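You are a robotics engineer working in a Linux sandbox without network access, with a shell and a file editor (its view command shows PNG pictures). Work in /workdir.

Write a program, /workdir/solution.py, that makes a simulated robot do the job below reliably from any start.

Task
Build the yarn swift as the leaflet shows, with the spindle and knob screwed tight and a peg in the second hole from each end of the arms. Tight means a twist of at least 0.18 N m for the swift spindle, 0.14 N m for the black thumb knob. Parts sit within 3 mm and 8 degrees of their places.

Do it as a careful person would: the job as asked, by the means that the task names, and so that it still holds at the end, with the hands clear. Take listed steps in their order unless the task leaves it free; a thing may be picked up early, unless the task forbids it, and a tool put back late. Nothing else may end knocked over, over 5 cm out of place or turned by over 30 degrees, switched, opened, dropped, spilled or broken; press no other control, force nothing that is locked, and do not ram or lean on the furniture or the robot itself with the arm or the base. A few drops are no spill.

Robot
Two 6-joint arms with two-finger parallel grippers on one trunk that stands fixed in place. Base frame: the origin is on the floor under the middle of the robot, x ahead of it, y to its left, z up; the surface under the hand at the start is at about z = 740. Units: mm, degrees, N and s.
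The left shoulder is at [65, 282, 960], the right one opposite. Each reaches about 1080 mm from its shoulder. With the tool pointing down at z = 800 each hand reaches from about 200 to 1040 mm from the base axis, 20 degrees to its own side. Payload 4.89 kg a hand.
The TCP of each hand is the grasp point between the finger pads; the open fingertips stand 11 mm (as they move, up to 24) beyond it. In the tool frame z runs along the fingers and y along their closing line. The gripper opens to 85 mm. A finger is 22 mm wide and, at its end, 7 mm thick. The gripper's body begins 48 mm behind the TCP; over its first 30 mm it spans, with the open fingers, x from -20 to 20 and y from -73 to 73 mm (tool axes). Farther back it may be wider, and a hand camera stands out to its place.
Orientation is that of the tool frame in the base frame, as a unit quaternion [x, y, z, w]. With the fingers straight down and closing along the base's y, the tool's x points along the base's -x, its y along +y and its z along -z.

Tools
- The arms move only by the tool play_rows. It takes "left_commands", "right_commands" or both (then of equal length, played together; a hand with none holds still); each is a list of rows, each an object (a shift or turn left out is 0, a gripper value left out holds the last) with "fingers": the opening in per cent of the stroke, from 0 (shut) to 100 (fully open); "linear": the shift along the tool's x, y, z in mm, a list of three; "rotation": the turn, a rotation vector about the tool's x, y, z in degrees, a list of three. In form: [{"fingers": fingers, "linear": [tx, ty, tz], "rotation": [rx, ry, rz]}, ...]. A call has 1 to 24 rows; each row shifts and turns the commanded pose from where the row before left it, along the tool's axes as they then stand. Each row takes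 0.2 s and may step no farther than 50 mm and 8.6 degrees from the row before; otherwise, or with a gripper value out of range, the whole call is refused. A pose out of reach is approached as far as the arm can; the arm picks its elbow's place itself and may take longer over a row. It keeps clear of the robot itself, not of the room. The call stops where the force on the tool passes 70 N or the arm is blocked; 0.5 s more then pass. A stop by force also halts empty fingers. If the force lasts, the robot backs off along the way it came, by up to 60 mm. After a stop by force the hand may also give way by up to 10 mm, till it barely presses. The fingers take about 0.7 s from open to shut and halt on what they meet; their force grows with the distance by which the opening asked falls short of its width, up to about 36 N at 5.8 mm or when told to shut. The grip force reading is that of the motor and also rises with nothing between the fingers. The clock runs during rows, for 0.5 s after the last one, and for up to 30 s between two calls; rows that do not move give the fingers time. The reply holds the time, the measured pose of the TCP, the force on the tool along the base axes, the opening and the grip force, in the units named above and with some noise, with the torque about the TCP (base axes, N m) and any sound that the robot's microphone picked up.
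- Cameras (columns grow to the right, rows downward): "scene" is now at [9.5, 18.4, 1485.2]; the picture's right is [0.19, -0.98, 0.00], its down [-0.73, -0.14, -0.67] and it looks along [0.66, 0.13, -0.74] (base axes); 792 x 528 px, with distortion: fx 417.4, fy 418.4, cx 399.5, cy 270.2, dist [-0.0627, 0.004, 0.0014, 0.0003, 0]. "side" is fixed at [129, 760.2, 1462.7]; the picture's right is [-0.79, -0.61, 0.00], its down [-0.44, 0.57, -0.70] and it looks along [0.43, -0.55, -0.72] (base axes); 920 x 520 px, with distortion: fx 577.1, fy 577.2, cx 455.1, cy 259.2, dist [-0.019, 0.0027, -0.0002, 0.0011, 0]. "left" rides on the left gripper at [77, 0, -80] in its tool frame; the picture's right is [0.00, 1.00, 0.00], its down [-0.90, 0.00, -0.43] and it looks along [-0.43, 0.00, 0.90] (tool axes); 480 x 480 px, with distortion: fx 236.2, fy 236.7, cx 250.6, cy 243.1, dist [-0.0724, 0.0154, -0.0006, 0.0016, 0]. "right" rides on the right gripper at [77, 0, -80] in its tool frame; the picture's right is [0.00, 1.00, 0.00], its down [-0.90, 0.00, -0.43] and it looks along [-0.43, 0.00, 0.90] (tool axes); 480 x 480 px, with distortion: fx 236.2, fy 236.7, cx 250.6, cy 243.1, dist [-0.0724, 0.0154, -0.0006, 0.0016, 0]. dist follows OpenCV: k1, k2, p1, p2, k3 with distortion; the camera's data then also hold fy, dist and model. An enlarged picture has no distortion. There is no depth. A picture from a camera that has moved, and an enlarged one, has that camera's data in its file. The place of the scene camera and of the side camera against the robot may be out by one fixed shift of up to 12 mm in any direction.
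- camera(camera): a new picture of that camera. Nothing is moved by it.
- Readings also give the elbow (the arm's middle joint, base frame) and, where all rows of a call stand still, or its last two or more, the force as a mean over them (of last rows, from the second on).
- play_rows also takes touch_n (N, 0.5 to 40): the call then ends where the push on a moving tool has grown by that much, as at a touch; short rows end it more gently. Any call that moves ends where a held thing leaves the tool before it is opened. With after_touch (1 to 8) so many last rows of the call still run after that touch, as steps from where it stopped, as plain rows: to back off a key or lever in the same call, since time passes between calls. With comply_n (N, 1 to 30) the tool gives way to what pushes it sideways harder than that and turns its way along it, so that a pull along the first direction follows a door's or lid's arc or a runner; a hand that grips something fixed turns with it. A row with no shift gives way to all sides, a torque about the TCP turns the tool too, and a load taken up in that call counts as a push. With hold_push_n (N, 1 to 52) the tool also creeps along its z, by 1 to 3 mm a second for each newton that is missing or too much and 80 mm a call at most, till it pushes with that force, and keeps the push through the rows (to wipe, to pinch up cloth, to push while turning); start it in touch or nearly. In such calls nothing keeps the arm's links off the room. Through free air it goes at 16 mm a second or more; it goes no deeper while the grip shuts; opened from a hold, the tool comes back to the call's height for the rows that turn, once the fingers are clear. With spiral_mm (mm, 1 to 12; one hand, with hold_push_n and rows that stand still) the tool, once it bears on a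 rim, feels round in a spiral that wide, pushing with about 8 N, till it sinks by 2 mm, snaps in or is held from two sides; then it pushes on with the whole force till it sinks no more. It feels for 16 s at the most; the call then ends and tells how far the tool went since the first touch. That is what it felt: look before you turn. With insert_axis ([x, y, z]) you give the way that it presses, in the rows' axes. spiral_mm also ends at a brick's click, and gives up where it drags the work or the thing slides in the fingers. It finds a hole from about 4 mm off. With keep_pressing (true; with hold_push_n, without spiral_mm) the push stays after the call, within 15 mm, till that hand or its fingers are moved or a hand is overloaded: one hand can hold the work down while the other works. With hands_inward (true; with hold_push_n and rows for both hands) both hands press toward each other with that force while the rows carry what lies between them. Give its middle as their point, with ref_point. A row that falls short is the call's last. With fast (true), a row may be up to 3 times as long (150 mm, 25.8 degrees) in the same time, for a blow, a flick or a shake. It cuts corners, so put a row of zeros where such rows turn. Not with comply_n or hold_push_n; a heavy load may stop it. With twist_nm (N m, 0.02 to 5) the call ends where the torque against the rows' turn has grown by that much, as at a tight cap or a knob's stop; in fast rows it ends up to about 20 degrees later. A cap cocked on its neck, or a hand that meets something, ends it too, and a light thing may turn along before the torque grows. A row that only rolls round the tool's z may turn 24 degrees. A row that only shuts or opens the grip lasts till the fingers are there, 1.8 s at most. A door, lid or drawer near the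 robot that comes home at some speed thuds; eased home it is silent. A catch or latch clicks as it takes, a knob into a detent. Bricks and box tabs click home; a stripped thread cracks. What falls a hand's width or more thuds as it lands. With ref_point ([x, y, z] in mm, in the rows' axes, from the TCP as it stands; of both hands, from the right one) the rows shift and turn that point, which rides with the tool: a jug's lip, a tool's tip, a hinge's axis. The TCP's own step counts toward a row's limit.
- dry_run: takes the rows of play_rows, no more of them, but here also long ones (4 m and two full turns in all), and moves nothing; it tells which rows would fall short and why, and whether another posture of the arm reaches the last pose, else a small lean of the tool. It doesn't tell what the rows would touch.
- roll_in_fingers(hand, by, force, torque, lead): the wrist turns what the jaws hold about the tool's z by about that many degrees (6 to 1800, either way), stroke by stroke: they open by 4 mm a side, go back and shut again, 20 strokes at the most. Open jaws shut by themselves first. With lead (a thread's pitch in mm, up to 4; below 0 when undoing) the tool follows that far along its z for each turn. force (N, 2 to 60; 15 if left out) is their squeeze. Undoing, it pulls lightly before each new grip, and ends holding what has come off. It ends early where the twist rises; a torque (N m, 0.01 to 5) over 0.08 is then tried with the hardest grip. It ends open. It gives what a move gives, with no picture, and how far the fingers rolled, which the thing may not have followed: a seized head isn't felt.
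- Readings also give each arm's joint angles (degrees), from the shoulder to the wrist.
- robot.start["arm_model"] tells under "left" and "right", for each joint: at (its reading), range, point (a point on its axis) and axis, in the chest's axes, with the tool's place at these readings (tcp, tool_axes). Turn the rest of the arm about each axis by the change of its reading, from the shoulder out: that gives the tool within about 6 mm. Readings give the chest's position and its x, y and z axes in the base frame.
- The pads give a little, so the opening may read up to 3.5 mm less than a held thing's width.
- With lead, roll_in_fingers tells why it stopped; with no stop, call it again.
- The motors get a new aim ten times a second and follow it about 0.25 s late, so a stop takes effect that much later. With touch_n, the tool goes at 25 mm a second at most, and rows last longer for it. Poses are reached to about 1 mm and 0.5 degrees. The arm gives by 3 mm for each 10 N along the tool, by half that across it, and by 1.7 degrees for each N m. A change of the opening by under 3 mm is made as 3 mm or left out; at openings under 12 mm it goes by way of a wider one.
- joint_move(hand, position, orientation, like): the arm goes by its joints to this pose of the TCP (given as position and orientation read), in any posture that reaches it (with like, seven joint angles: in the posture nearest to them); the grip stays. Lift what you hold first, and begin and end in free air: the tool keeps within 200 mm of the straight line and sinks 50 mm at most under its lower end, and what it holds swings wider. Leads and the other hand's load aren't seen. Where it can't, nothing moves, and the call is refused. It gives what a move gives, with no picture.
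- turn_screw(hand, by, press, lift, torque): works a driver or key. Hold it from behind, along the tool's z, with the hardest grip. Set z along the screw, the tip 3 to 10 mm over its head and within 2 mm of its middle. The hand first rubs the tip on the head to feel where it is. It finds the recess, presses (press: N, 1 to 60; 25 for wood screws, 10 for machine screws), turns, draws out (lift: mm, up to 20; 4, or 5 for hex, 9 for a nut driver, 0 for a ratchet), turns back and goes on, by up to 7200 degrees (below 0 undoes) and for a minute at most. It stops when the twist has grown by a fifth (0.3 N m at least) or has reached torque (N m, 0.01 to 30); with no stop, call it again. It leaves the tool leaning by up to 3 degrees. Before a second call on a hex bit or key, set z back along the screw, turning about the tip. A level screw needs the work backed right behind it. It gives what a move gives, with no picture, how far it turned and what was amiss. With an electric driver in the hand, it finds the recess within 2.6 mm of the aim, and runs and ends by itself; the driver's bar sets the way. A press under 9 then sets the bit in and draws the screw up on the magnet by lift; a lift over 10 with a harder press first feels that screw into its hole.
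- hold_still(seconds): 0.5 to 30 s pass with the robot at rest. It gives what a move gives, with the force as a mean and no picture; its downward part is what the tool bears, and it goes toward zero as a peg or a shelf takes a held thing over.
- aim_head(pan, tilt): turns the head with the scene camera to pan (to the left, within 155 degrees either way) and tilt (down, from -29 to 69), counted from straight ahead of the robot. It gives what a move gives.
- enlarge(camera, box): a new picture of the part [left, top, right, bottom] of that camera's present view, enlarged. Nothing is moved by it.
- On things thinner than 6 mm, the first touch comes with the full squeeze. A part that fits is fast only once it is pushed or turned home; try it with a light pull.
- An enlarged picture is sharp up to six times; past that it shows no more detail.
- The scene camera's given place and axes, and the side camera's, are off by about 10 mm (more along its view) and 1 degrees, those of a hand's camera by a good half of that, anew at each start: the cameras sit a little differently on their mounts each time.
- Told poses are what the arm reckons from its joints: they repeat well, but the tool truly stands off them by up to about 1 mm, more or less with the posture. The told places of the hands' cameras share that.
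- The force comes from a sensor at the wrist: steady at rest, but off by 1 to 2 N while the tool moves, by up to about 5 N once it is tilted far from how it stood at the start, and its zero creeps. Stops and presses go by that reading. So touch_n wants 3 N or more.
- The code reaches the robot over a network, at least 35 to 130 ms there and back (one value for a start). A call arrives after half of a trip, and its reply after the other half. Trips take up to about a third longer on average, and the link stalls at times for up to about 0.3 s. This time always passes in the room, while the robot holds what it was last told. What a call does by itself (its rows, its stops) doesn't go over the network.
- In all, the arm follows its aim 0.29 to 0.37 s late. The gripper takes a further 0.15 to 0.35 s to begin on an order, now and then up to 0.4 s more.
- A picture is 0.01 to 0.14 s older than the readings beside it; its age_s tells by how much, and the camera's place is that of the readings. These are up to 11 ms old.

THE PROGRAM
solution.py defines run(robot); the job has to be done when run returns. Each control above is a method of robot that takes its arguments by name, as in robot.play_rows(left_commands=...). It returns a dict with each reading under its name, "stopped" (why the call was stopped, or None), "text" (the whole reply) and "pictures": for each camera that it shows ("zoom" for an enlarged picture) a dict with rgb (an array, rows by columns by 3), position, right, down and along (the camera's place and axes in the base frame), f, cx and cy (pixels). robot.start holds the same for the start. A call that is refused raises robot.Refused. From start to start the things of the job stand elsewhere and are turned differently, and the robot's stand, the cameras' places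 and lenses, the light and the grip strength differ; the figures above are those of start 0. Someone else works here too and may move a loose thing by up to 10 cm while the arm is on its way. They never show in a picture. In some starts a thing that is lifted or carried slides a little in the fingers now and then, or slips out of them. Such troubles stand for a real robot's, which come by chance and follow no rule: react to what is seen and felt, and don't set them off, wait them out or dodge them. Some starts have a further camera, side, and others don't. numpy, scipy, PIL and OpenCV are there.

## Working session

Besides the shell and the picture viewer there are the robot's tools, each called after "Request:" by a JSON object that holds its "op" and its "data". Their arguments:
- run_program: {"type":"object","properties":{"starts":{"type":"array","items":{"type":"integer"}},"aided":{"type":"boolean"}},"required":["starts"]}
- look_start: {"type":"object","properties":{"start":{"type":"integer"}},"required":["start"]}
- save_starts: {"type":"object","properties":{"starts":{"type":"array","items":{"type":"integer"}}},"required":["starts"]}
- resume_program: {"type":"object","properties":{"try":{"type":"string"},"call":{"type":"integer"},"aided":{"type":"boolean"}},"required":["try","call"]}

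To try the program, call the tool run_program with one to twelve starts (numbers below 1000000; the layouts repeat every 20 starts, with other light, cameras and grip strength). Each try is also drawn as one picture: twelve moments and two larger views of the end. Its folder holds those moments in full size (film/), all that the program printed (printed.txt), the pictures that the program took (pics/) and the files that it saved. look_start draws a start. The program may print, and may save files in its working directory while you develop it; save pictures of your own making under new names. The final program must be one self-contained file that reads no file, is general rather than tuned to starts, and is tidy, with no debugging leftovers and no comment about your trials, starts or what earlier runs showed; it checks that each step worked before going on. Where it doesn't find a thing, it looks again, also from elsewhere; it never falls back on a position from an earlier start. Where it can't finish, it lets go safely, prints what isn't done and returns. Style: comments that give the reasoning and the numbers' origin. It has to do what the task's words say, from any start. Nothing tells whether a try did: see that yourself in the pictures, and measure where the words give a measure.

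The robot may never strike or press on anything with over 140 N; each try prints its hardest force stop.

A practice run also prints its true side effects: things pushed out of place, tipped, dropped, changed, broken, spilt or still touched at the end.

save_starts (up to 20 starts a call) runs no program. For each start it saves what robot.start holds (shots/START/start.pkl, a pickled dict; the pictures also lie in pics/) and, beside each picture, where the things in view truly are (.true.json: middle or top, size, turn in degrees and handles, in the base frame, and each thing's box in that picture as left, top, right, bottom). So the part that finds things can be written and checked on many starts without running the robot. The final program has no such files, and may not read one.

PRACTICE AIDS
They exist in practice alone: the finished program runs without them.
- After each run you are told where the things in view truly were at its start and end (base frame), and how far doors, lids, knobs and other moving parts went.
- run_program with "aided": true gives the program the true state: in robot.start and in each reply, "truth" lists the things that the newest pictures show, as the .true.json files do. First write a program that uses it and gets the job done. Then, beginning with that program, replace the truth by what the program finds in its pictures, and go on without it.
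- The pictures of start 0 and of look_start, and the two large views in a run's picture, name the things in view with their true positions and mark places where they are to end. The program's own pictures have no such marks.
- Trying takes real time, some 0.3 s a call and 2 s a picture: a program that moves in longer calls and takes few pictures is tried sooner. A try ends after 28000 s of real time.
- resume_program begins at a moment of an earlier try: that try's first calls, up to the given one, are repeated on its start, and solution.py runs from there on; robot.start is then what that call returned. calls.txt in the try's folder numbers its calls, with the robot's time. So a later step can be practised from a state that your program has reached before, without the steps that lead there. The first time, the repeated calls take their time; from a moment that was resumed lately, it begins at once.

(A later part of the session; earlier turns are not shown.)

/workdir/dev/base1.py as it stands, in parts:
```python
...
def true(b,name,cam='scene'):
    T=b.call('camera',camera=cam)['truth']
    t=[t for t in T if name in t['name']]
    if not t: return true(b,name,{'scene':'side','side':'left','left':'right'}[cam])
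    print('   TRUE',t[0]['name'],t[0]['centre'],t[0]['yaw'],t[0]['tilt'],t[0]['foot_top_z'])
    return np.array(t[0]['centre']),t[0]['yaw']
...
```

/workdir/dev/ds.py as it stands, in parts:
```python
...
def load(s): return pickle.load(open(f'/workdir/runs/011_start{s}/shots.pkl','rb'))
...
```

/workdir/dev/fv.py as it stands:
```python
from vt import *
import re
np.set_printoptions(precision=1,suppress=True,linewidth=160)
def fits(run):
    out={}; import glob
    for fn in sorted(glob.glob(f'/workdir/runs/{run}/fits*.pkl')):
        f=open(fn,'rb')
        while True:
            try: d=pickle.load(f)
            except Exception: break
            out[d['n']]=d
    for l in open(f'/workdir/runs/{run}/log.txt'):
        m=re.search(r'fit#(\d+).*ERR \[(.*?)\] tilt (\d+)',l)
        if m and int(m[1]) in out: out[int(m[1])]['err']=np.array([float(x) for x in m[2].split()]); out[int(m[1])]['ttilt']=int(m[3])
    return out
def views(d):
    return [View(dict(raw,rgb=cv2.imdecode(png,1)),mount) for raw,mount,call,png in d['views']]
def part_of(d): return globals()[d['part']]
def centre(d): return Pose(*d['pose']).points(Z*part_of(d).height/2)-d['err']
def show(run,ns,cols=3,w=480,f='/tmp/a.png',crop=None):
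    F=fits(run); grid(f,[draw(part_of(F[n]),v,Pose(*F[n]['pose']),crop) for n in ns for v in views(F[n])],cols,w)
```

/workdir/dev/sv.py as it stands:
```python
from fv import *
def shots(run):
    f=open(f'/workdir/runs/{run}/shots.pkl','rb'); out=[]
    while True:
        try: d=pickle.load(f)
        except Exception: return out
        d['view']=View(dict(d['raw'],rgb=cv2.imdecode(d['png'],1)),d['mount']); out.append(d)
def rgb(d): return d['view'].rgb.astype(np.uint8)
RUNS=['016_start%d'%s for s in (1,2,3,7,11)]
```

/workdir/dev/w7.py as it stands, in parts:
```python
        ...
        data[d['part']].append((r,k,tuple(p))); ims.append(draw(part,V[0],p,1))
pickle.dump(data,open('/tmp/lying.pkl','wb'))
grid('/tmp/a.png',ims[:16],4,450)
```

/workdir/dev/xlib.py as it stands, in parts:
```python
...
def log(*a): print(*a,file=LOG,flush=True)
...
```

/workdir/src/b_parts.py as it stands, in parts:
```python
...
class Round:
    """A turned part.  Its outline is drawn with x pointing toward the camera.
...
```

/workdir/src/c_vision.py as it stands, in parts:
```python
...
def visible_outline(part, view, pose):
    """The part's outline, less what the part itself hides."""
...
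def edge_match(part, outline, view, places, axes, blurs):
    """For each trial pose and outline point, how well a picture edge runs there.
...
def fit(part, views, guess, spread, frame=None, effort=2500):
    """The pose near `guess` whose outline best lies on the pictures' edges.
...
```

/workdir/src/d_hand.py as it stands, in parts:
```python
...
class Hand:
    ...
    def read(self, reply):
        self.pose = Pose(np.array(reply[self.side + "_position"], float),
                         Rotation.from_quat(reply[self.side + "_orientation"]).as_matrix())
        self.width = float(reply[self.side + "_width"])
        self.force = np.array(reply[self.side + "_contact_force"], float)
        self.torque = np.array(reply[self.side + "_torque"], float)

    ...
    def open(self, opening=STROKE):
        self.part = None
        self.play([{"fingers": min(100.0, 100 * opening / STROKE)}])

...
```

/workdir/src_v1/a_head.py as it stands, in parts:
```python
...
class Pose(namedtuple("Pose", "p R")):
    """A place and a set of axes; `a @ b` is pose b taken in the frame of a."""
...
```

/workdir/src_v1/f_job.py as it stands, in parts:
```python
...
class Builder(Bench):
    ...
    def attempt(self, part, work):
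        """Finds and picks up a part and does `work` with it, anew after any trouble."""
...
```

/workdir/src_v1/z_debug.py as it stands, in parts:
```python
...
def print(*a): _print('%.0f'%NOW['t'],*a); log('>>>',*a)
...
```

View /tmp/a.png

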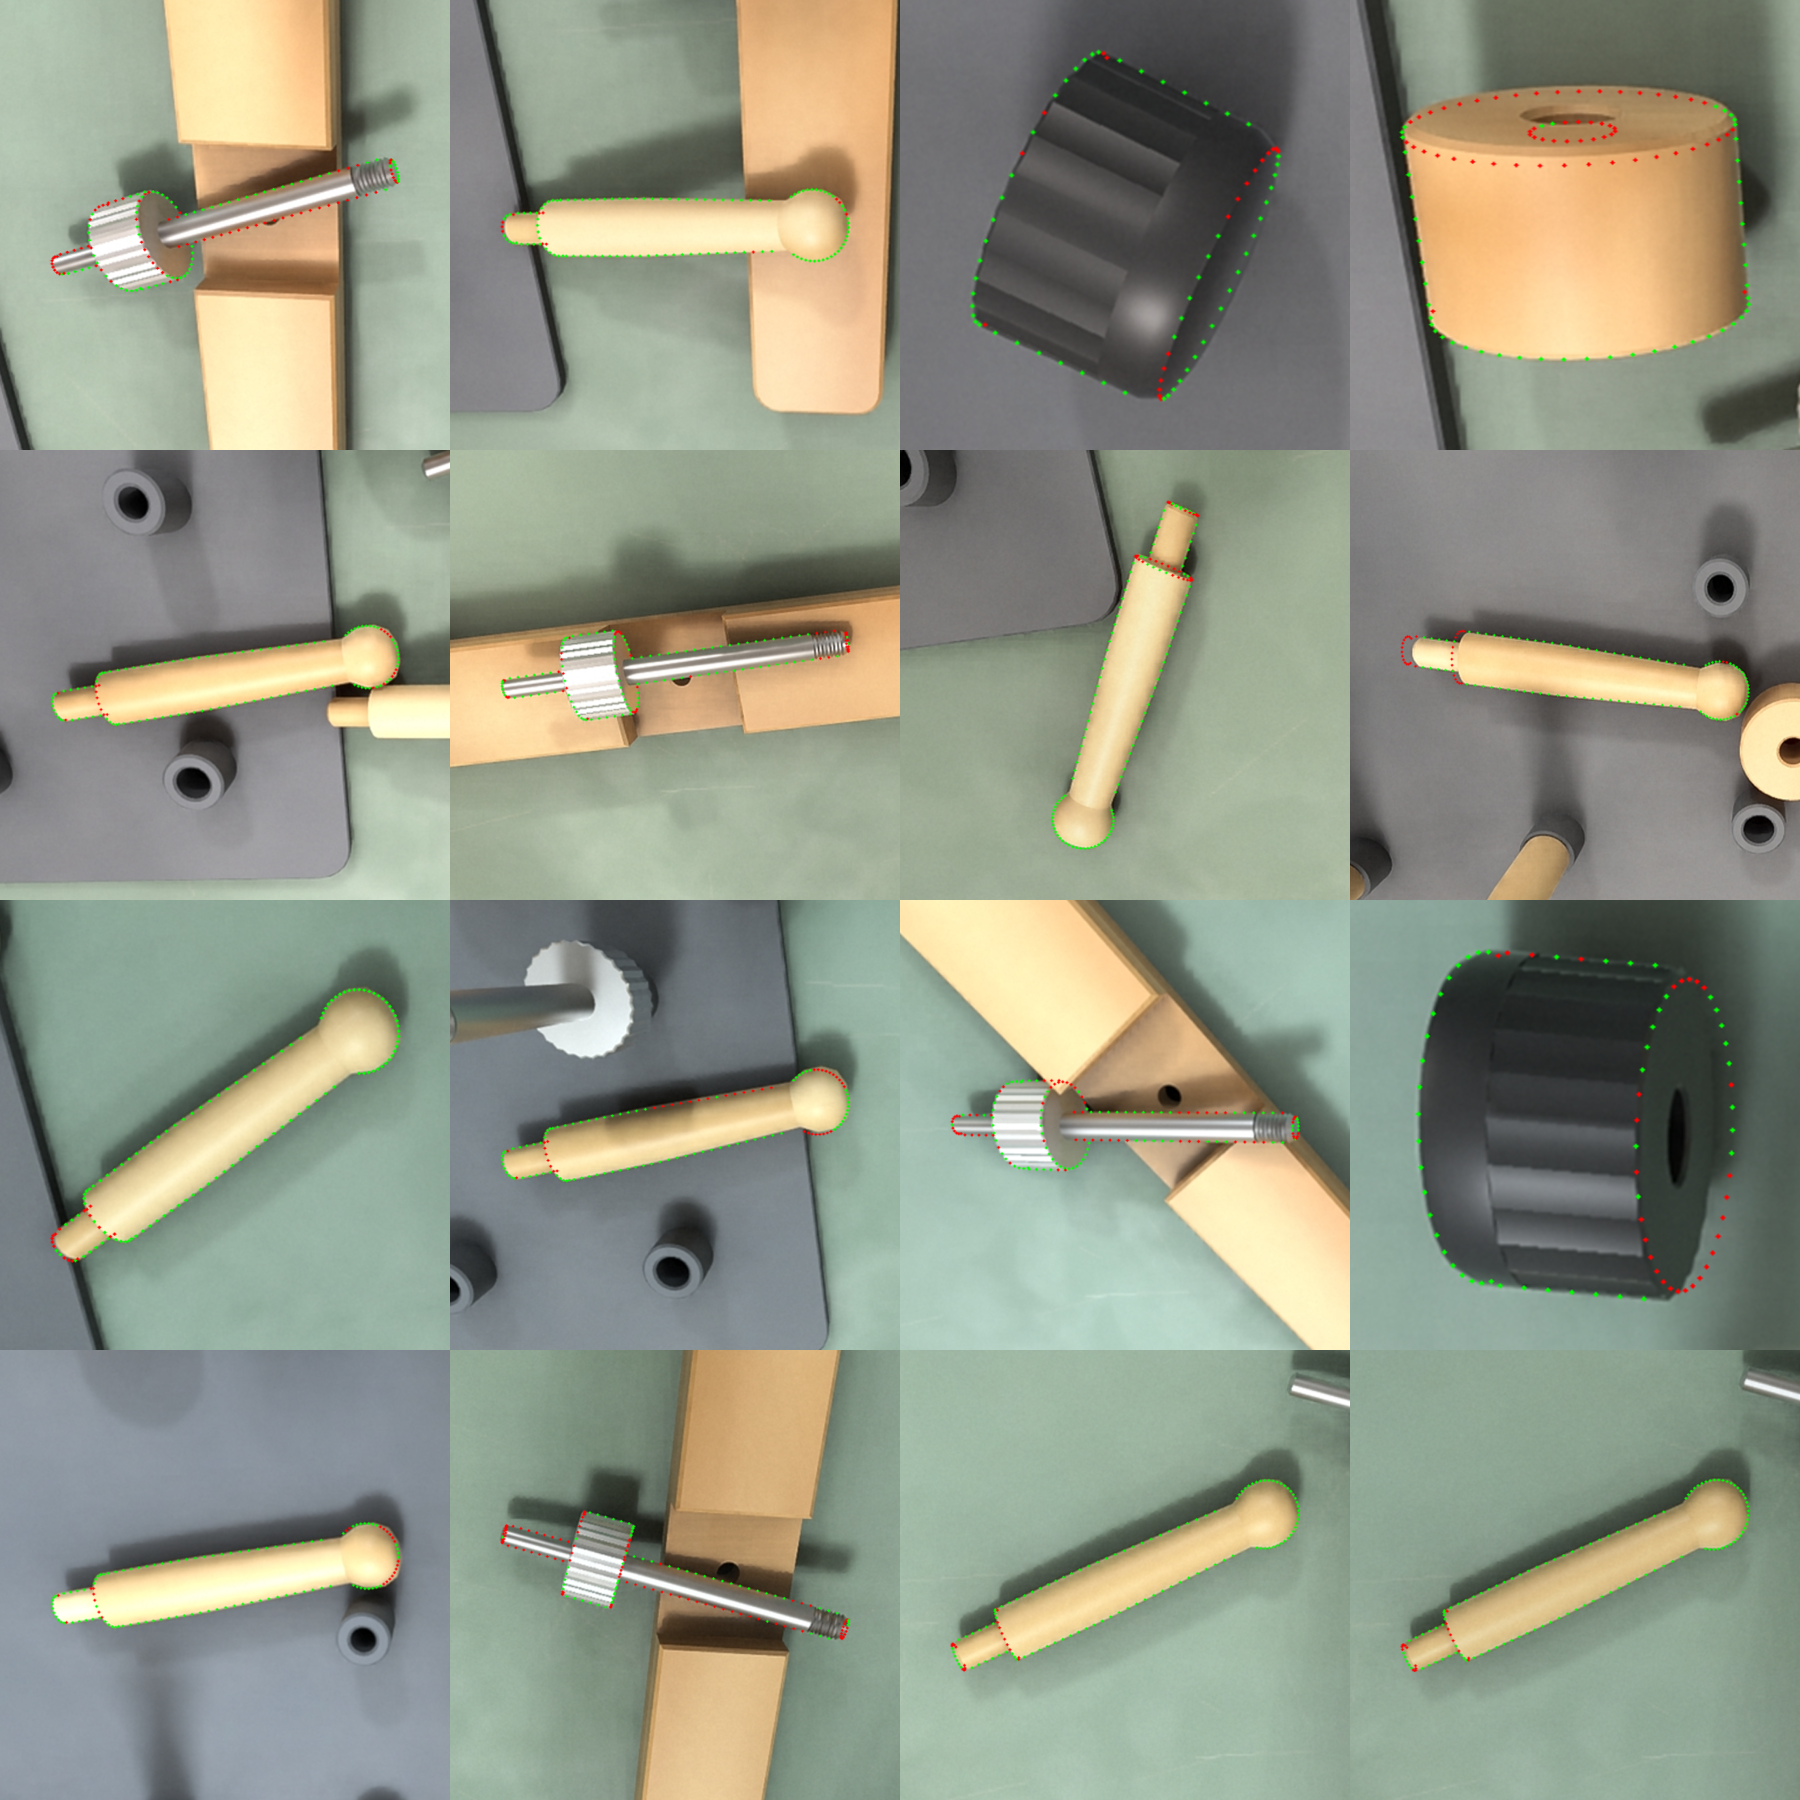

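```bash
cd /workdir/dev && cat > w8.py <<'E'
from sv import *
from scipy.optimize import minimize
data=pickle.load(open('/tmp/lying.pkl','rb')); SS={r:shots(r) for r in RUNS}
def peg(t): return Round('peg','pale',18,106,[(t[0],t[1]),(t[2],t[3])],[(t[4],17,t[4],t[5]),(t[4],t[5],t[6],86),(t[7],1.5,t[7],15)],ball=(t[8],t[9]))
def spi(t): return Round('spindle','steel',26,108,[(t[0],t[1]),(t[2],t[3]),(t[4],t[5]),(t[6],t[7])],[(t[8],39,t[8],106),(t[9],22.6,t[9],37.4),(t[10],1,t[10],21)])
for name,mk,t in (('peg',peg,[8,16.3,4.2,.3,8,42,6.6,4.5,9.2,97]),('spindle',spi,[12.6,37.7,3,108.3,12.8,22.3,2.7,.3,4,13,3])):
    t=np.array(t,float); t0=t.copy(); items=[([SS[r][k]['view'],SS[r][k+1]['view']],Pose(*p),(2,2,3,3,3,0)) for r,k,p in data[name]]
    for r in RUNS:
        for d in SS[r]:
            if d['tag']=='own' and d['part']==name and name=='peg': items.append(([d['view']],Pose(*d['guess']),(2,2,2,2,2,0)))
    for it in range(3):
        m=mk(t); P=[fit(m,V,p,sp,None,600) for V,p,sp in items]; items=[(V,p,sp) for (V,_,sp),(p,q) in zip(items,P)]
        def score(t):
            m=mk(t); return np.mean([edge_match(m,visible_outline(m,v,p),v,p.p[None],p.R[None],(.6,.3))[0].mean() for V,p,_ in items for v in V])
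        for i in range(len(t)):
            ds=np.array([-.6,-.3,-.15,0,.15,.3,.6])*(12 if name=='peg' and i==5 else 1); e=np.eye(len(t))[i]
            t=t+e*ds[np.argmax([score(t+e*x)-.001*abs(x) for x in ds])]
        print(name,np.round(t,2).tolist(),'%.3f'%score(t),'%.3f'%np.mean([q for p,q in P]))
E
time python3 w8.py
```

```text
peg [8.0, 16.15, 3.9, 0.3, 8.0, 42.0, 6.6, 4.5, 9.2, 97.0] 0.627 0.616
peg [8.0, 16.15, 3.9, 0.3, 8.0, 42.0, 6.6, 4.65, 9.2, 97.0] 0.635 0.628
peg [8.0, 16.15, 3.9, 0.3, 8.0, 42.0, 6.6, 4.65, 9.2, 97.0] 0.635 0.629
spindle [12.3, 37.85, 2.85, 108.3, 12.8, 22.0, 2.1, 0.9, 4.0, 13.0, 2.7] 0.530 0.474
spindle [12.3, 37.85, 2.85, 108.3, 12.5, 22.0, 1.5, 1.2, 3.85, 13.0, 3.0] 0.554 0.524
spindle [12.3, 37.85, 2.7, 108.3, 12.5, 22.0, 1.5, 1.2, 3.85, 13.0, 3.0] 0.564 0.531
real	0m25.138s
user	0m23.953s
sys	0m0.897s
```

```bash
cd /workdir
python3 - <<'E'
import json,glob,numpy as np
for s in range(20):
    T={}
    for f in sorted(glob.glob(f'/workdir/shots/{s}/pics/*.true.json')):
        d=json.load(open(f)); d=d if isinstance(d,list) else d.get('things',d)
        for t in d:
            T[(t['name'],round(t['centre'][1]/20))]=t
    B=sorted([t for t in T.values() if 'board' in t['name']],key=lambda t:t['centre'][1]); L=[t for t in T.values() if 'leaf' in t['name']]
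    if len(B)<2: print(s,'?',len(B)); continue
    m=(np.array(B[0]['centre'])+B[-1]['centre'])/2
    print(s,'R',[int(c) for c in B[0]['centre'][:2]],'L',[int(c) for c in B[-1]['centre'][:2]],'mid dist %.0f'%np.hypot(m[0]-60,m[1]+420),'leaf',[([int(c) for c in t['centre']],[int(c) for c in t['size']],t['yaw']) for t in L[:1]])
E
grep -n -A45 "fit.*look_over thumb knob" runs/014_start5/log.txt | sed -n 1,60p | cut -c1-150
```

```text
0 R [692, -180] L [695, 428] mid dist 835 leaf []
1 R [595, -200] L [600, 437] mid dist 761 leaf [([929, 280, 873], [420, 193, 265], -97.0)]
2 R [641, -142] L [627, 509] mid dist 833 leaf [([969, 258, 873], [420, 193, 265], -80.0)]
3 R [544, -124] L [528, 494] mid dist 770 leaf [([869, 239, 873], [420, 193, 265], -89.0)]
4 R [525, -332] L [529, 298] mid dist 617 leaf [([865, 72, 873], [420, 193, 265], -83.0)]
5 R [595, -180] L [595, 440] mid dist 767 leaf [([911, 191, 873], [420, 193, 265], -91.0)]
6 R [589, -238] L [589, 384] mid dist 723 leaf [([922, 124, 873], [420, 193, 265], -81.0)]
7 R [595, -350] L [595, 290] mid dist 662 leaf [([930, 52, 873], [420, 193, 265], -81.0)]
8 R [638, -246] L [645, 390] mid dist 762 leaf []
9 R [647, -159] L [649, 497] mid dist 832 leaf [([965, 318, 873], [420, 193, 265], -93.0)]
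10 R [745, -350] L [729, 312] mid dist 787 leaf []
11 R [725, -123] L [745, 490] mid dist 905 leaf []
12 R [695, -350] L [682, 288] mid dist 739 leaf []
13 R [645, -350] L [626, 291] mid dist 695 leaf [([962, 76, 873], [420, 193, 265], -92.0)]
14 R [595, -250] L [598, 392] mid dist 727 leaf [([924, 175, 873], [420, 193, 265], -82.0)]
15 R [645, -200] L [630, 429] mid dist 787 leaf []
16 R [595, -250] L [601, 388] mid dist 727 leaf [([918, 201, 873], [420, 193, 265], -90.0)]
17 R [695, -250] L [684, 364] mid dist 790 leaf []
18 R [645, -200] L [631, 433] mid dist 789 leaf [([973, 214, 873], [420, 193, 265], -83.0)]
19 R [645, -200] L [626, 443] mid dist 790 leaf []
```

```bash
cd /workdir && python3 - <<'E'
import re
for s in (0,4,5):
    L=open(f'runs/014_start{s}/log.txt').read().split('\n'); seq=[]
    for l in L:
        m=re.search(r'r \{\}\s+p \[(.*?)\] yaw (\S+) F \[(.*?)\] Tz (\S+) w (\S+)',l)
        if m: seq.append('%.0f:%.2f/%.0f/%.1f'%(float(m[2]),float(m[4]),float(m[3].split()[2]),float(m[1].split()[2])))
        elif seq and ('>>>' in l or 'fit#' in l):
            if len(seq)>3: print(s,' '.join(seq))
            seq=[]
        if 'tight at' in l: print(l)
E
grep -n "twist_nm" runs/014_start4/log.txt | cut -c1-140
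```

```text
0 90:0.00/0/793.7 90:-0.14/4/793.7 90:-0.02/10/793.7 84:0.08/12/793.2 76:0.25/12/792.4 74:0.23/13/792.2 71:0.30/13/792.1 68:0.31/15/791.7 65:0.23/13/791.3 62:0.02/13/790.9 58:0.04/16/790.9 52:0.25/15/791.2 49:0.35/14/791.2 46:0.30/15/791.2 42:0.27/15/791.0 40:0.20/16/791.0 37:0.15/15/791.0 33:0.15/16/791.0 31:0.28/15/791.0 28:0.38/15/791.0 25:0.44/17/791.0 22:0.44/15/791.2 19:0.25/14/791.1 16:0.45/16/791.1 13:0.25/14/791.2 10:0.32/16/791.2 7:0.20/16/791.2 4:0.20/15/791.4 0:0.19/17/791.4 -3:0.15/15/791.4 -5:0.30/15/791.2 -8:0.34/14/791.2 -11:0.49/17/791.2 -14:0.45/16/791.2 -17:0.34/15/791.2 -20:0.37/16/791.2 -23:0.16/15/791.2 -26:0.29/15/791.2 -30:0.21/16/791.2 -33:0.10/16/791.2 -35:0.22/16/791.2 -38:0.47/16/791.1
 388.8 c241 >>> the spindle is tight at 0.44 N m
0 90:0.01/1/866.4 90:0.00/5/866.4 83:0.18/8/866.4 80:0.20/9/866.4 77:0.23/9/866.4 74:0.22/9/866.4 71:0.27/9/866.3 68:0.28/8/866.1 66:0.28/8/865.9 63:0.29/10/865.6 59:0.34/7/865.4 57:0.34/9/864.9 54:0.30/8/864.7 50:0.28/8/864.4 48:0.27/8/864.2 44:0.25/10/863.9 42:0.24/8/863.8 38:0.27/8/863.8 35:0.36/8/863.7 32:0.36/8/863.5 30:0.32/10/863.2
 791.6 c495 >>> the thumb knob is tight at 0.34 N m
4 90:0.06/-2/792.9 90:0.04/3/793.2 90:0.24/9/793.1 87:0.23/11/793.1 85:0.41/12/793.1 81:0.39/12/793.0 78:0.39/14/792.9 76:0.40/14/792.8 73:0.40/11/792.5 69:0.28/14/792.0 66:0.25/11/791.7 64:0.19/12/791.3 60:0.19/13/790.9 57:0.21/12/790.8 54:0.35/14/791.0 52:0.36/14/791.0 48:0.43/14/791.0 46:0.46/12/791.0 43:0.54/15/791.0 40:0.50/12/791.1
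 467.2 c330 >>> the spindle is tight at 0.45 N m
4 90:0.01/-2/866.3 90:0.02/3/866.4 83:0.12/6/866.4 80:0.15/7/866.4 77:0.19/5/866.4 74:0.21/7/866.3 71:0.22/7/866.3 68:0.23/5/866.3 65:0.21/8/866.3 62:0.36/7/866.2 60:0.34/5/866.1 56:0.34/6/865.9
 872.5 c603 >>> the thumb knob is tight at 0.34 N m
5 90:0.06/0/793.6 90:0.13/4/793.7 90:0.12/9/793.7 90:0.03/12/793.6 84:0.08/12/792.3 77:0.22/11/791.7 74:0.29/14/791.5 71:0.28/16/791.1 68:0.28/13/791.1 64:0.10/15/790.5 62:0.15/15/790.4 55:0.36/15/790.6 52:0.40/15/790.5 49:0.38/15/790.5 46:0.21/16/790.4 43:0.29/16/790.4 40:0.22/16/790.6 37:0.21/16/790.6 33:0.10/15/790.3 31:0.27/16/790.3 28:0.39/14/790.4 25:0.41/15/790.5 22:0.46/14/790.5 19:0.37/16/790.5 16:0.28/15/790.4 13:0.28/15/790.5 10:0.22/16/790.4 6:0.19/16/790.4 4:0.14/16/790.3 0:0.12/16/790.4 -2:0.30/13/790.4 -5:0.35/15/790.4 -8:0.47/15/790.3 -11:0.45/15/790.3 -14:0.34/16/790.6 -17:0.25/16/790.6 -20:0.28/16/790.5 -23:0.29/15/790.5 -26:0.24/15/790.4 -29:0.14/16/790.4 -32:0.18/16/790.5 -35:0.25/13/790.5 -38:0.44/15/790.5 -41:0.43/16/790.3 -44:0.37/16/790.3
 445.3 c268 >>> the spindle is tight at 0.41 N m
5 90:0.03/0/865.6 90:0.03/4/865.6 83:0.18/6/865.6 80:0.20/8/865.6 77:0.21/8/865.5 74:0.22/8/865.5 71:0.23/8/865.5 68:0.28/7/865.4 65:0.26/7/865.1 62:0.22/8/864.8 59:0.19/7/864.4 56:0.19/7/864.2 53:0.18/8/864.0 51:0.22/7/863.8 47:0.28/8/863.6 44:0.24/7/863.3 42:0.24/7/863.2 38:0.22/8/862.8 35:0.23/7/862.6 32:0.21/7/862.3 29:0.27/7/861.9 26:0.28/9/861.7 23:0.30/6/861.8 20:0.28/8/861.4 17:0.29/6/861.0 14:0.19/8/860.5 11:0.20/8/860.1 8:0.25/6/859.8 5:0.21/7/859.5 2:0.26/6/859.4 -1:0.29/9/859.1 -3:0.32/7/859.1 -7:0.30/6/858.9 -10:0.26/7/858.4 -12:0.25/8/858.1 -16:0.24/7/857.7 -19:0.26/7/857.5 -22:0.28/9/857.2 -25:0.34/7/857.3 -28:0.29/6/857.1 -31:0.28/8/856.8
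1137.6 c725 >>> the thumb knob is tight at 0.27 N m
148: 334.8 c261        r {'twist_nm': 0.07}  p [578.7  -8.4 819.2] yaw -120.0 F [-2.1 -0.4  3.3] Tz 0.06 w 8.0
149: 345.4 c265        r {'twist_nm': 0.07}  p [581.1  -9.6 819.1] yaw -120.7 F [2.7 1.2 2. ] Tz 0.03 w 8.0
150: 355.2 c269        r {'twist_nm': 0.07}  p [579.5  -9.4 819.3] yaw -120.1 F [-2.3  0.5  2.9] Tz 0.03 w 8.0
151: 366.4 c273        r {'twist_nm': 0.07}  p [580.7  -8.6 817.7] yaw -120.0 F [ 0.3  0.1 -0.5] Tz 0.02 w 8.0
152: 377.0 c277        r {'twist_nm': 0.07}  p [579.6  -9.1 817.7] yaw -119.7 F [ 0.1  0.6 -0.7] Tz 0.03 w 8.0
153: 386.8 c281        r {'twist_nm': 0.07}  p [580.2  -8.7 816.5] yaw -119.7 F [-0.1  0.8 -0.6] Tz 0.03 w 7.6
154: 396.6 c285        r {'twist_nm': 0.07}  p [579.9  -8.8 815.8] yaw -120.0 F [-0.1  0.2  2. ] Tz 0.04 w 8.0
155: 404.8 c289        r {'twist_nm': 0.07} STOP p [579.7  -9.2 816.4] yaw 68.2 F [-0.9  0.  -0.4] Tz 0.17 w 8.0
294: 752.2 c542        r {'twist_nm': 0.07}  p [578.3  -7.9 869.7] yaw -120.0 F [-1.9  1.  -1.6] Tz 0.04 w 30.0
295: 763.9 c546        r {'twist_nm': 0.07}  p [579.9  -8.5 871.2] yaw -119.9 F [3.8 2.2 0. ] Tz 0.03 w 29.6
296: 776.7 c550        r {'twist_nm': 0.07}  p [577.5  -8.5 869.6] yaw -120.3 F [-2.6 -0.2 -1.2] Tz 0.03 w 30.0
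297: 786.6 c554        r {'twist_nm': 0.07}  p [578.2  -8.4 869.8] yaw -119.9 F [1.2 3.5 0.4] Tz 0.02 w 30.0
298: 796.6 c558        r {'twist_nm': 0.07}  p [579.6  -7.6 869.2] yaw -119.9 F [ 2.1  3.1 -0.5] Tz 0.04 w 30.0
299: 808.7 c562        r {'twist_nm': 0.07}  p [579.5  -8.4 868.1] yaw -120.0 F [0.1 3.9 0.7] Tz 0.04 w 30.0
300: 819.8 c566        r {'twist_nm': 0.07}  p [578.9  -9.2 867.2] yaw -120.0 F [-0.3  0.7  0.9] Tz 0.03 w 30.0
301: 827.9 c570        r {'twist_nm': 0.07} STOP p [579.1  -8.3 867.2] yaw 94.8 F [ 0.6  0.1 -1.8] Tz -0.04 w 29.6
```

```bash
cd /workdir && for s in 0 4 5; do grep -A14 "measure_grip thumb knob" runs/014_start$s/log.txt | grep -v spot | cut -c1-170 | head -14; echo; done; grep -B2 -A6 "cannot reach" runs/014_start0/log.txt | cut -c1-200 | head -24
```

```text
 624.4 c413   fit#71 measure_grip thumb knob q 0.52 [627.2 163.7 869.7] tilt 0.3 yaw 120.1 d [-1.   0.6 -0.7] | ERR [-0.8 -0.4 -0.3] tilt 0
 624.4 c413   held [-0.8  0.7 28.6] axis [0.5 0.2]
 624.4 c414   fit#72 check brass washer q 0.52 [651.4 123.4 829. ] tilt 0.0 yaw 0.0 d [-0.1  0.1  0. ] | ERR [0.4 0.4 0.5] tilt 0
 630.4 c418        r {'touch_n': 4.0}  p [652.3 122.9 875.1] yaw 119.9 F [-0.2 -1.6  2.3] Tz 0.00 w 30.1
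 631.6 c419        r {'touch_n': 4.0} STOP p [652.6 123.2 875.1] yaw 119.9 F [ 0.  -1.4  1.4] Tz -0.01 w 30.1
 650.7 c425        r {'twist_nm': 0.07}  p [651.3 123.6 870.3] yaw -120.0 F [-0.2 -3.8  3.6] Tz 0.01 w 29.4
 662.1 c429        r {'twist_nm': 0.07}  p [651.9 124.4 870.6] yaw -120.0 F [-1.2  0.5  3.1] Tz 0.02 w 30.1
 674.1 c433        r {'twist_nm': 0.07}  p [651.4 123.7 870.4] yaw -120.4 F [0.4 2.  2.8] Tz 0.02 w 30.1
 685.4 c437        r {'twist_nm': 0.07}  p [651.3 123.5 870.3] yaw -120.5 F [-0.3 -0.8  3.6] Tz 0.02 w 30.1
 697.2 c441        r {'twist_nm': 0.07}  p [651.2 123.4 868.5] yaw -120.0 F [-0.6 -1.3  0.9] Tz 0.02 w 30.1
 710.3 c445        r {'twist_nm': 0.07}  p [652.2 123.4 867.1] yaw -120.1 F [ 0.2 -0.7  0.9] Tz 0.03 w 29.4
 721.0 c449        r {'twist_nm': 0.07}  p [651.8 122.7 867.1] yaw -120.5 F [ 0.4 -0.4  3.2] Tz 0.02 w 30.1
 729.8 c453        r {'twist_nm': 0.07} STOP p [651.9 123.6 866.8] yaw 96.6 F [ 0.1 -0.4  0.4] Tz -0.14 w 30.1
 735.4 c458   fit#73 check thumb knob q 0.54 [651.9 123.3 839. ] tilt 0.0 yaw 0.0 d [0.2 0.  0. ] | ERR [-0.1  0.3  0. ] tilt 0

 726.8 c530   fit#99 measure_grip thumb knob q 0.56 [556.2  31.7 871.4] tilt 0.4 yaw 120.2 d [-0.1  0.5 -0.3] | ERR [ 0.3 -0.3  0.4] tilt 0
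 726.8 c530   held [-1.2 -0.  27.7] axis [ 0.1 -0.1]
 726.8 c531   fit#100 check brass washer q 0.47 [579.3  -8.6 829. ] tilt 0.0 yaw 0.0 d [-0.  0.  0.] | ERR [0.3 0.4 0.5] tilt 0
 733.6 c536        r {'touch_n': 4.0} STOP p [579.3  -9.6 874.6] yaw 120.0 F [ 0.3  0.3 -1. ] Tz 0.00 w 30.0
 752.2 c542        r {'twist_nm': 0.07}  p [578.3  -7.9 869.7] yaw -120.0 F [-1.9  1.  -1.6] Tz 0.04 w 30.0
 763.9 c546        r {'twist_nm': 0.07}  p [579.9  -8.5 871.2] yaw -119.9 F [3.8 2.2 0. ] Tz 0.03 w 29.6
 776.7 c550        r {'twist_nm': 0.07}  p [577.5  -8.5 869.6] yaw -120.3 F [-2.6 -0.2 -1.2] Tz 0.03 w 30.0
 786.6 c554        r {'twist_nm': 0.07}  p [578.2  -8.4 869.8] yaw -119.9 F [1.2 3.5 0.4] Tz 0.02 w 30.0
 796.6 c558        r {'twist_nm': 0.07}  p [579.6  -7.6 869.2] yaw -119.9 F [ 2.1  3.1 -0.5] Tz 0.04 w 30.0
 808.7 c562        r {'twist_nm': 0.07}  p [579.5  -8.4 868.1] yaw -120.0 F [0.1 3.9 0.7] Tz 0.04 w 30.0
 819.8 c566        r {'twist_nm': 0.07}  p [578.9  -9.2 867.2] yaw -120.0 F [-0.3  0.7  0.9] Tz 0.03 w 30.0
 827.9 c570        r {'twist_nm': 0.07} STOP p [579.1  -8.3 867.2] yaw 94.8 F [ 0.6  0.1 -1.8] Tz -0.04 w 29.6
 833.1 c575   fit#101 check thumb knob q 0.58 [578.8  -8.8 839. ] tilt 0.0 yaw 0.0 d [-0.  -0.1  0. ] | ERR [-0.2  0.2  0. ] tilt 0
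 841.8 c580        r {'touch_n': 6}  p [578.7  -8.7 866.5] yaw 89.8 F [ 0.5  0.9 -1.7] Tz 0.01 w 46.8

 930.3 c624   fit#113 measure_grip thumb knob q 0.52 [543.3 173.1 870.8] tilt 0.2 yaw 119.6 d [-0.3  0.3 -1.5] | ERR [ 1.2  0.1 -1.2] tilt 0
 930.3 c624   held [-0.4  0.1 28.6] axis [ 0.5 -0.4]
 930.3 c625   fit#114 check brass washer q 0.52 [565.  133.6 829. ] tilt 0.0 yaw 0.0 d [-0.2 -0.1  0. ] | ERR [ 1.  -0.4  0.5] tilt 0
 935.4 c628        r {'touch_n': 4.0}  p [564.9 133.1 873.9] yaw 119.7 F [-0.9  0.2  0.3] Tz 0.01 w 30.0
 955.3 c634        r {'twist_nm': 0.07}  p [564.7 133.3 870.6] yaw -120.0 F [0.2 0.6 2.8] Tz 0.04 w 29.6
 967.5 c638        r {'twist_nm': 0.07}  p [564.6 133.  871. ] yaw -119.8 F [-0.5  0.6 -0.3] Tz 0.05 w 30.0
 980.6 c642        r {'twist_nm': 0.07}  p [565.4 133.7 869.8] yaw -120.0 F [ 0.   0.8 -0.6] Tz 0.05 w 30.0
 993.2 c646        r {'twist_nm': 0.07}  p [564.7 132.7 869.1] yaw -120.2 F [-0.5  0.3 -0.3] Tz 0.04 w 29.6
1004.2 c650        r {'twist_nm': 0.07}  p [564.6 132.7 868.1] yaw -120.0 F [ 0.3 -2.4  0.9] Tz 0.03 w 29.6
1015.8 c654        r {'twist_nm': 0.07}  p [565.8 133.7 867.1] yaw -120.3 F [ 0.4  2.9 -0.3] Tz 0.04 w 30.0
1026.7 c658        r {'twist_nm': 0.07}  p [565.  132.8 866.7] yaw -120.1 F [-0.2 -0.1  2.5] Tz 0.04 w 30.0
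1035.2 c662        r {'twist_nm': 0.07} STOP p [565.3 133.7 865.9] yaw 99.1 F [0.1 1.2 0.1] Tz -0.10 w 30.0
1040.8 c667   fit#115 check thumb knob q 0.55 [565.6 133.3 839. ] tilt 0.0 yaw 0.0 d [ 0.8 -0.   0. ] | ERR [1.6 0.3 0. ] tilt 0
1051.3 c673        r {'touch_n': 6}  p [565.7 133.6 865.6] yaw 89.8 F [-0.3  0.4  0.2] Tz 0.03 w 46.8

 877.4 c560   held [ 1.7 -1.1 69.2] axis [-1.4  1.8]
 877.4 c561   fit#87 check pale arm q 0.61 [651.4 123.4 811. ] tilt 0.0 yaw 40.9 d [-0.5  0.1  0. ] | ERR [-0.6  0.4  0. ] tilt 0 dyaw -0.1
 883.5 c565 >>> the right arm cannot reach its pose; starting this step again
 891.0 c569        r {'touch_n': 5} STOP p [803.6 -98.8 831. ] yaw -0.0 F [ 0.  -0.8  1.5] Tz 0.01 w 16.0
 899.6 c576     spot peg ['0.86@802,-97', '0.82@812,-248', '0.63@732,-253']
 903.3 c580   fit#88 inspect peg q 0.84 [802.6 -97.4 748.8] tilt 0.0 yaw 0.0 d [ 0.1 -0.   1.8] | ERR [-0.4  0.6  1.8] tilt 0
 903.3 c580   grasp peg [802.6 -97.4 747. ] tilt 0.0 yaw 0.0 tool yaw -0 lean 0 open 33.5 clear 28.6
 906.8 c583   fit#89 pick peg q 0.87 [803.9 -97.6 747. ] tilt 0.0 yaw 0.0 d [ 1.3 -0.2  0. ] | ERR [0.9 0.4 0. ] tilt 0
 912.4 c586        r {'touch_n': 6}  p [803.5 -98.1 822.5] yaw 0.1 F [ 0.5 -0.3  1.1] Tz 0.00 w 33.9
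--
 920.6 c592   held [ 0.4 -0.7 72.4] axis [0.5 1.5]
 920.6 c593   fit#91 check pale arm q 0.61 [651.4 123.6 811. ] tilt 0.0 yaw 40.8 d [-0.   0.2  0. ] | ERR [-0.6  0.6  0. ] tilt 0 dyaw -0.2
 926.0 c597 >>> the right arm cannot reach its pose; starting this step again
 933.0 c601        r {'touch_n': 5}  p [804.9 -98.7 827.9] yaw 0.1 F [ 0.5 -0.9  0.9] Tz 0.02 w 15.7
 936.3 c602        r {'touch_n': 4}  p [805.2 -98.6 816.6] yaw 0.1 F [-0.4 -0.9  4.4] Tz -0.01 w 15.7
 945.0 c609     spot peg ['0.87@802,-98', '0.83@812,-248', '0.81@732,-253']
 948.7 c613   fit#92 inspect peg q 0.61 [802.8 -96.6 747.2] tilt 0.0 yaw 0.0 d [0.3 1.  0.2] | ERR [-0.2  1.4  0.2] tilt 0
 948.7 c613   grasp peg [802.8 -96.6 747. ] tilt 0.0 yaw 0.0 tool yaw -0 lean 0 open 33.5 clear 28.0
 951.6 c616   fit#93 pick peg q 0.87 [804.1 -97.3 747. ] tilt 0.0 yaw 0.0 d [ 1.4 -0.7  0. ] | ERR [1.1 0.7 0. ] tilt 0
--
 966.5 c626   held [ 2.2 -1.1 68.7] axis [-1.4  1.8]
 966.5 c627   fit#95 check pale arm q 0.60 [651.2 123.4 811. ] tilt 0.0 yaw 40.8 d [-0.2 -0.2  0. ] | ERR [-0.8  0.4  0. ] tilt 0 dyaw -0.2
 972.1 c631 >>> the right arm cannot reach its pose; starting this step again
 979.3 c635        r {'touch_n': 5} STOP p [804.2 -98.6 831.7] yaw 0.1 F [ 0.2 -1.1  1.1] Tz 0.02 w 15.7
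```

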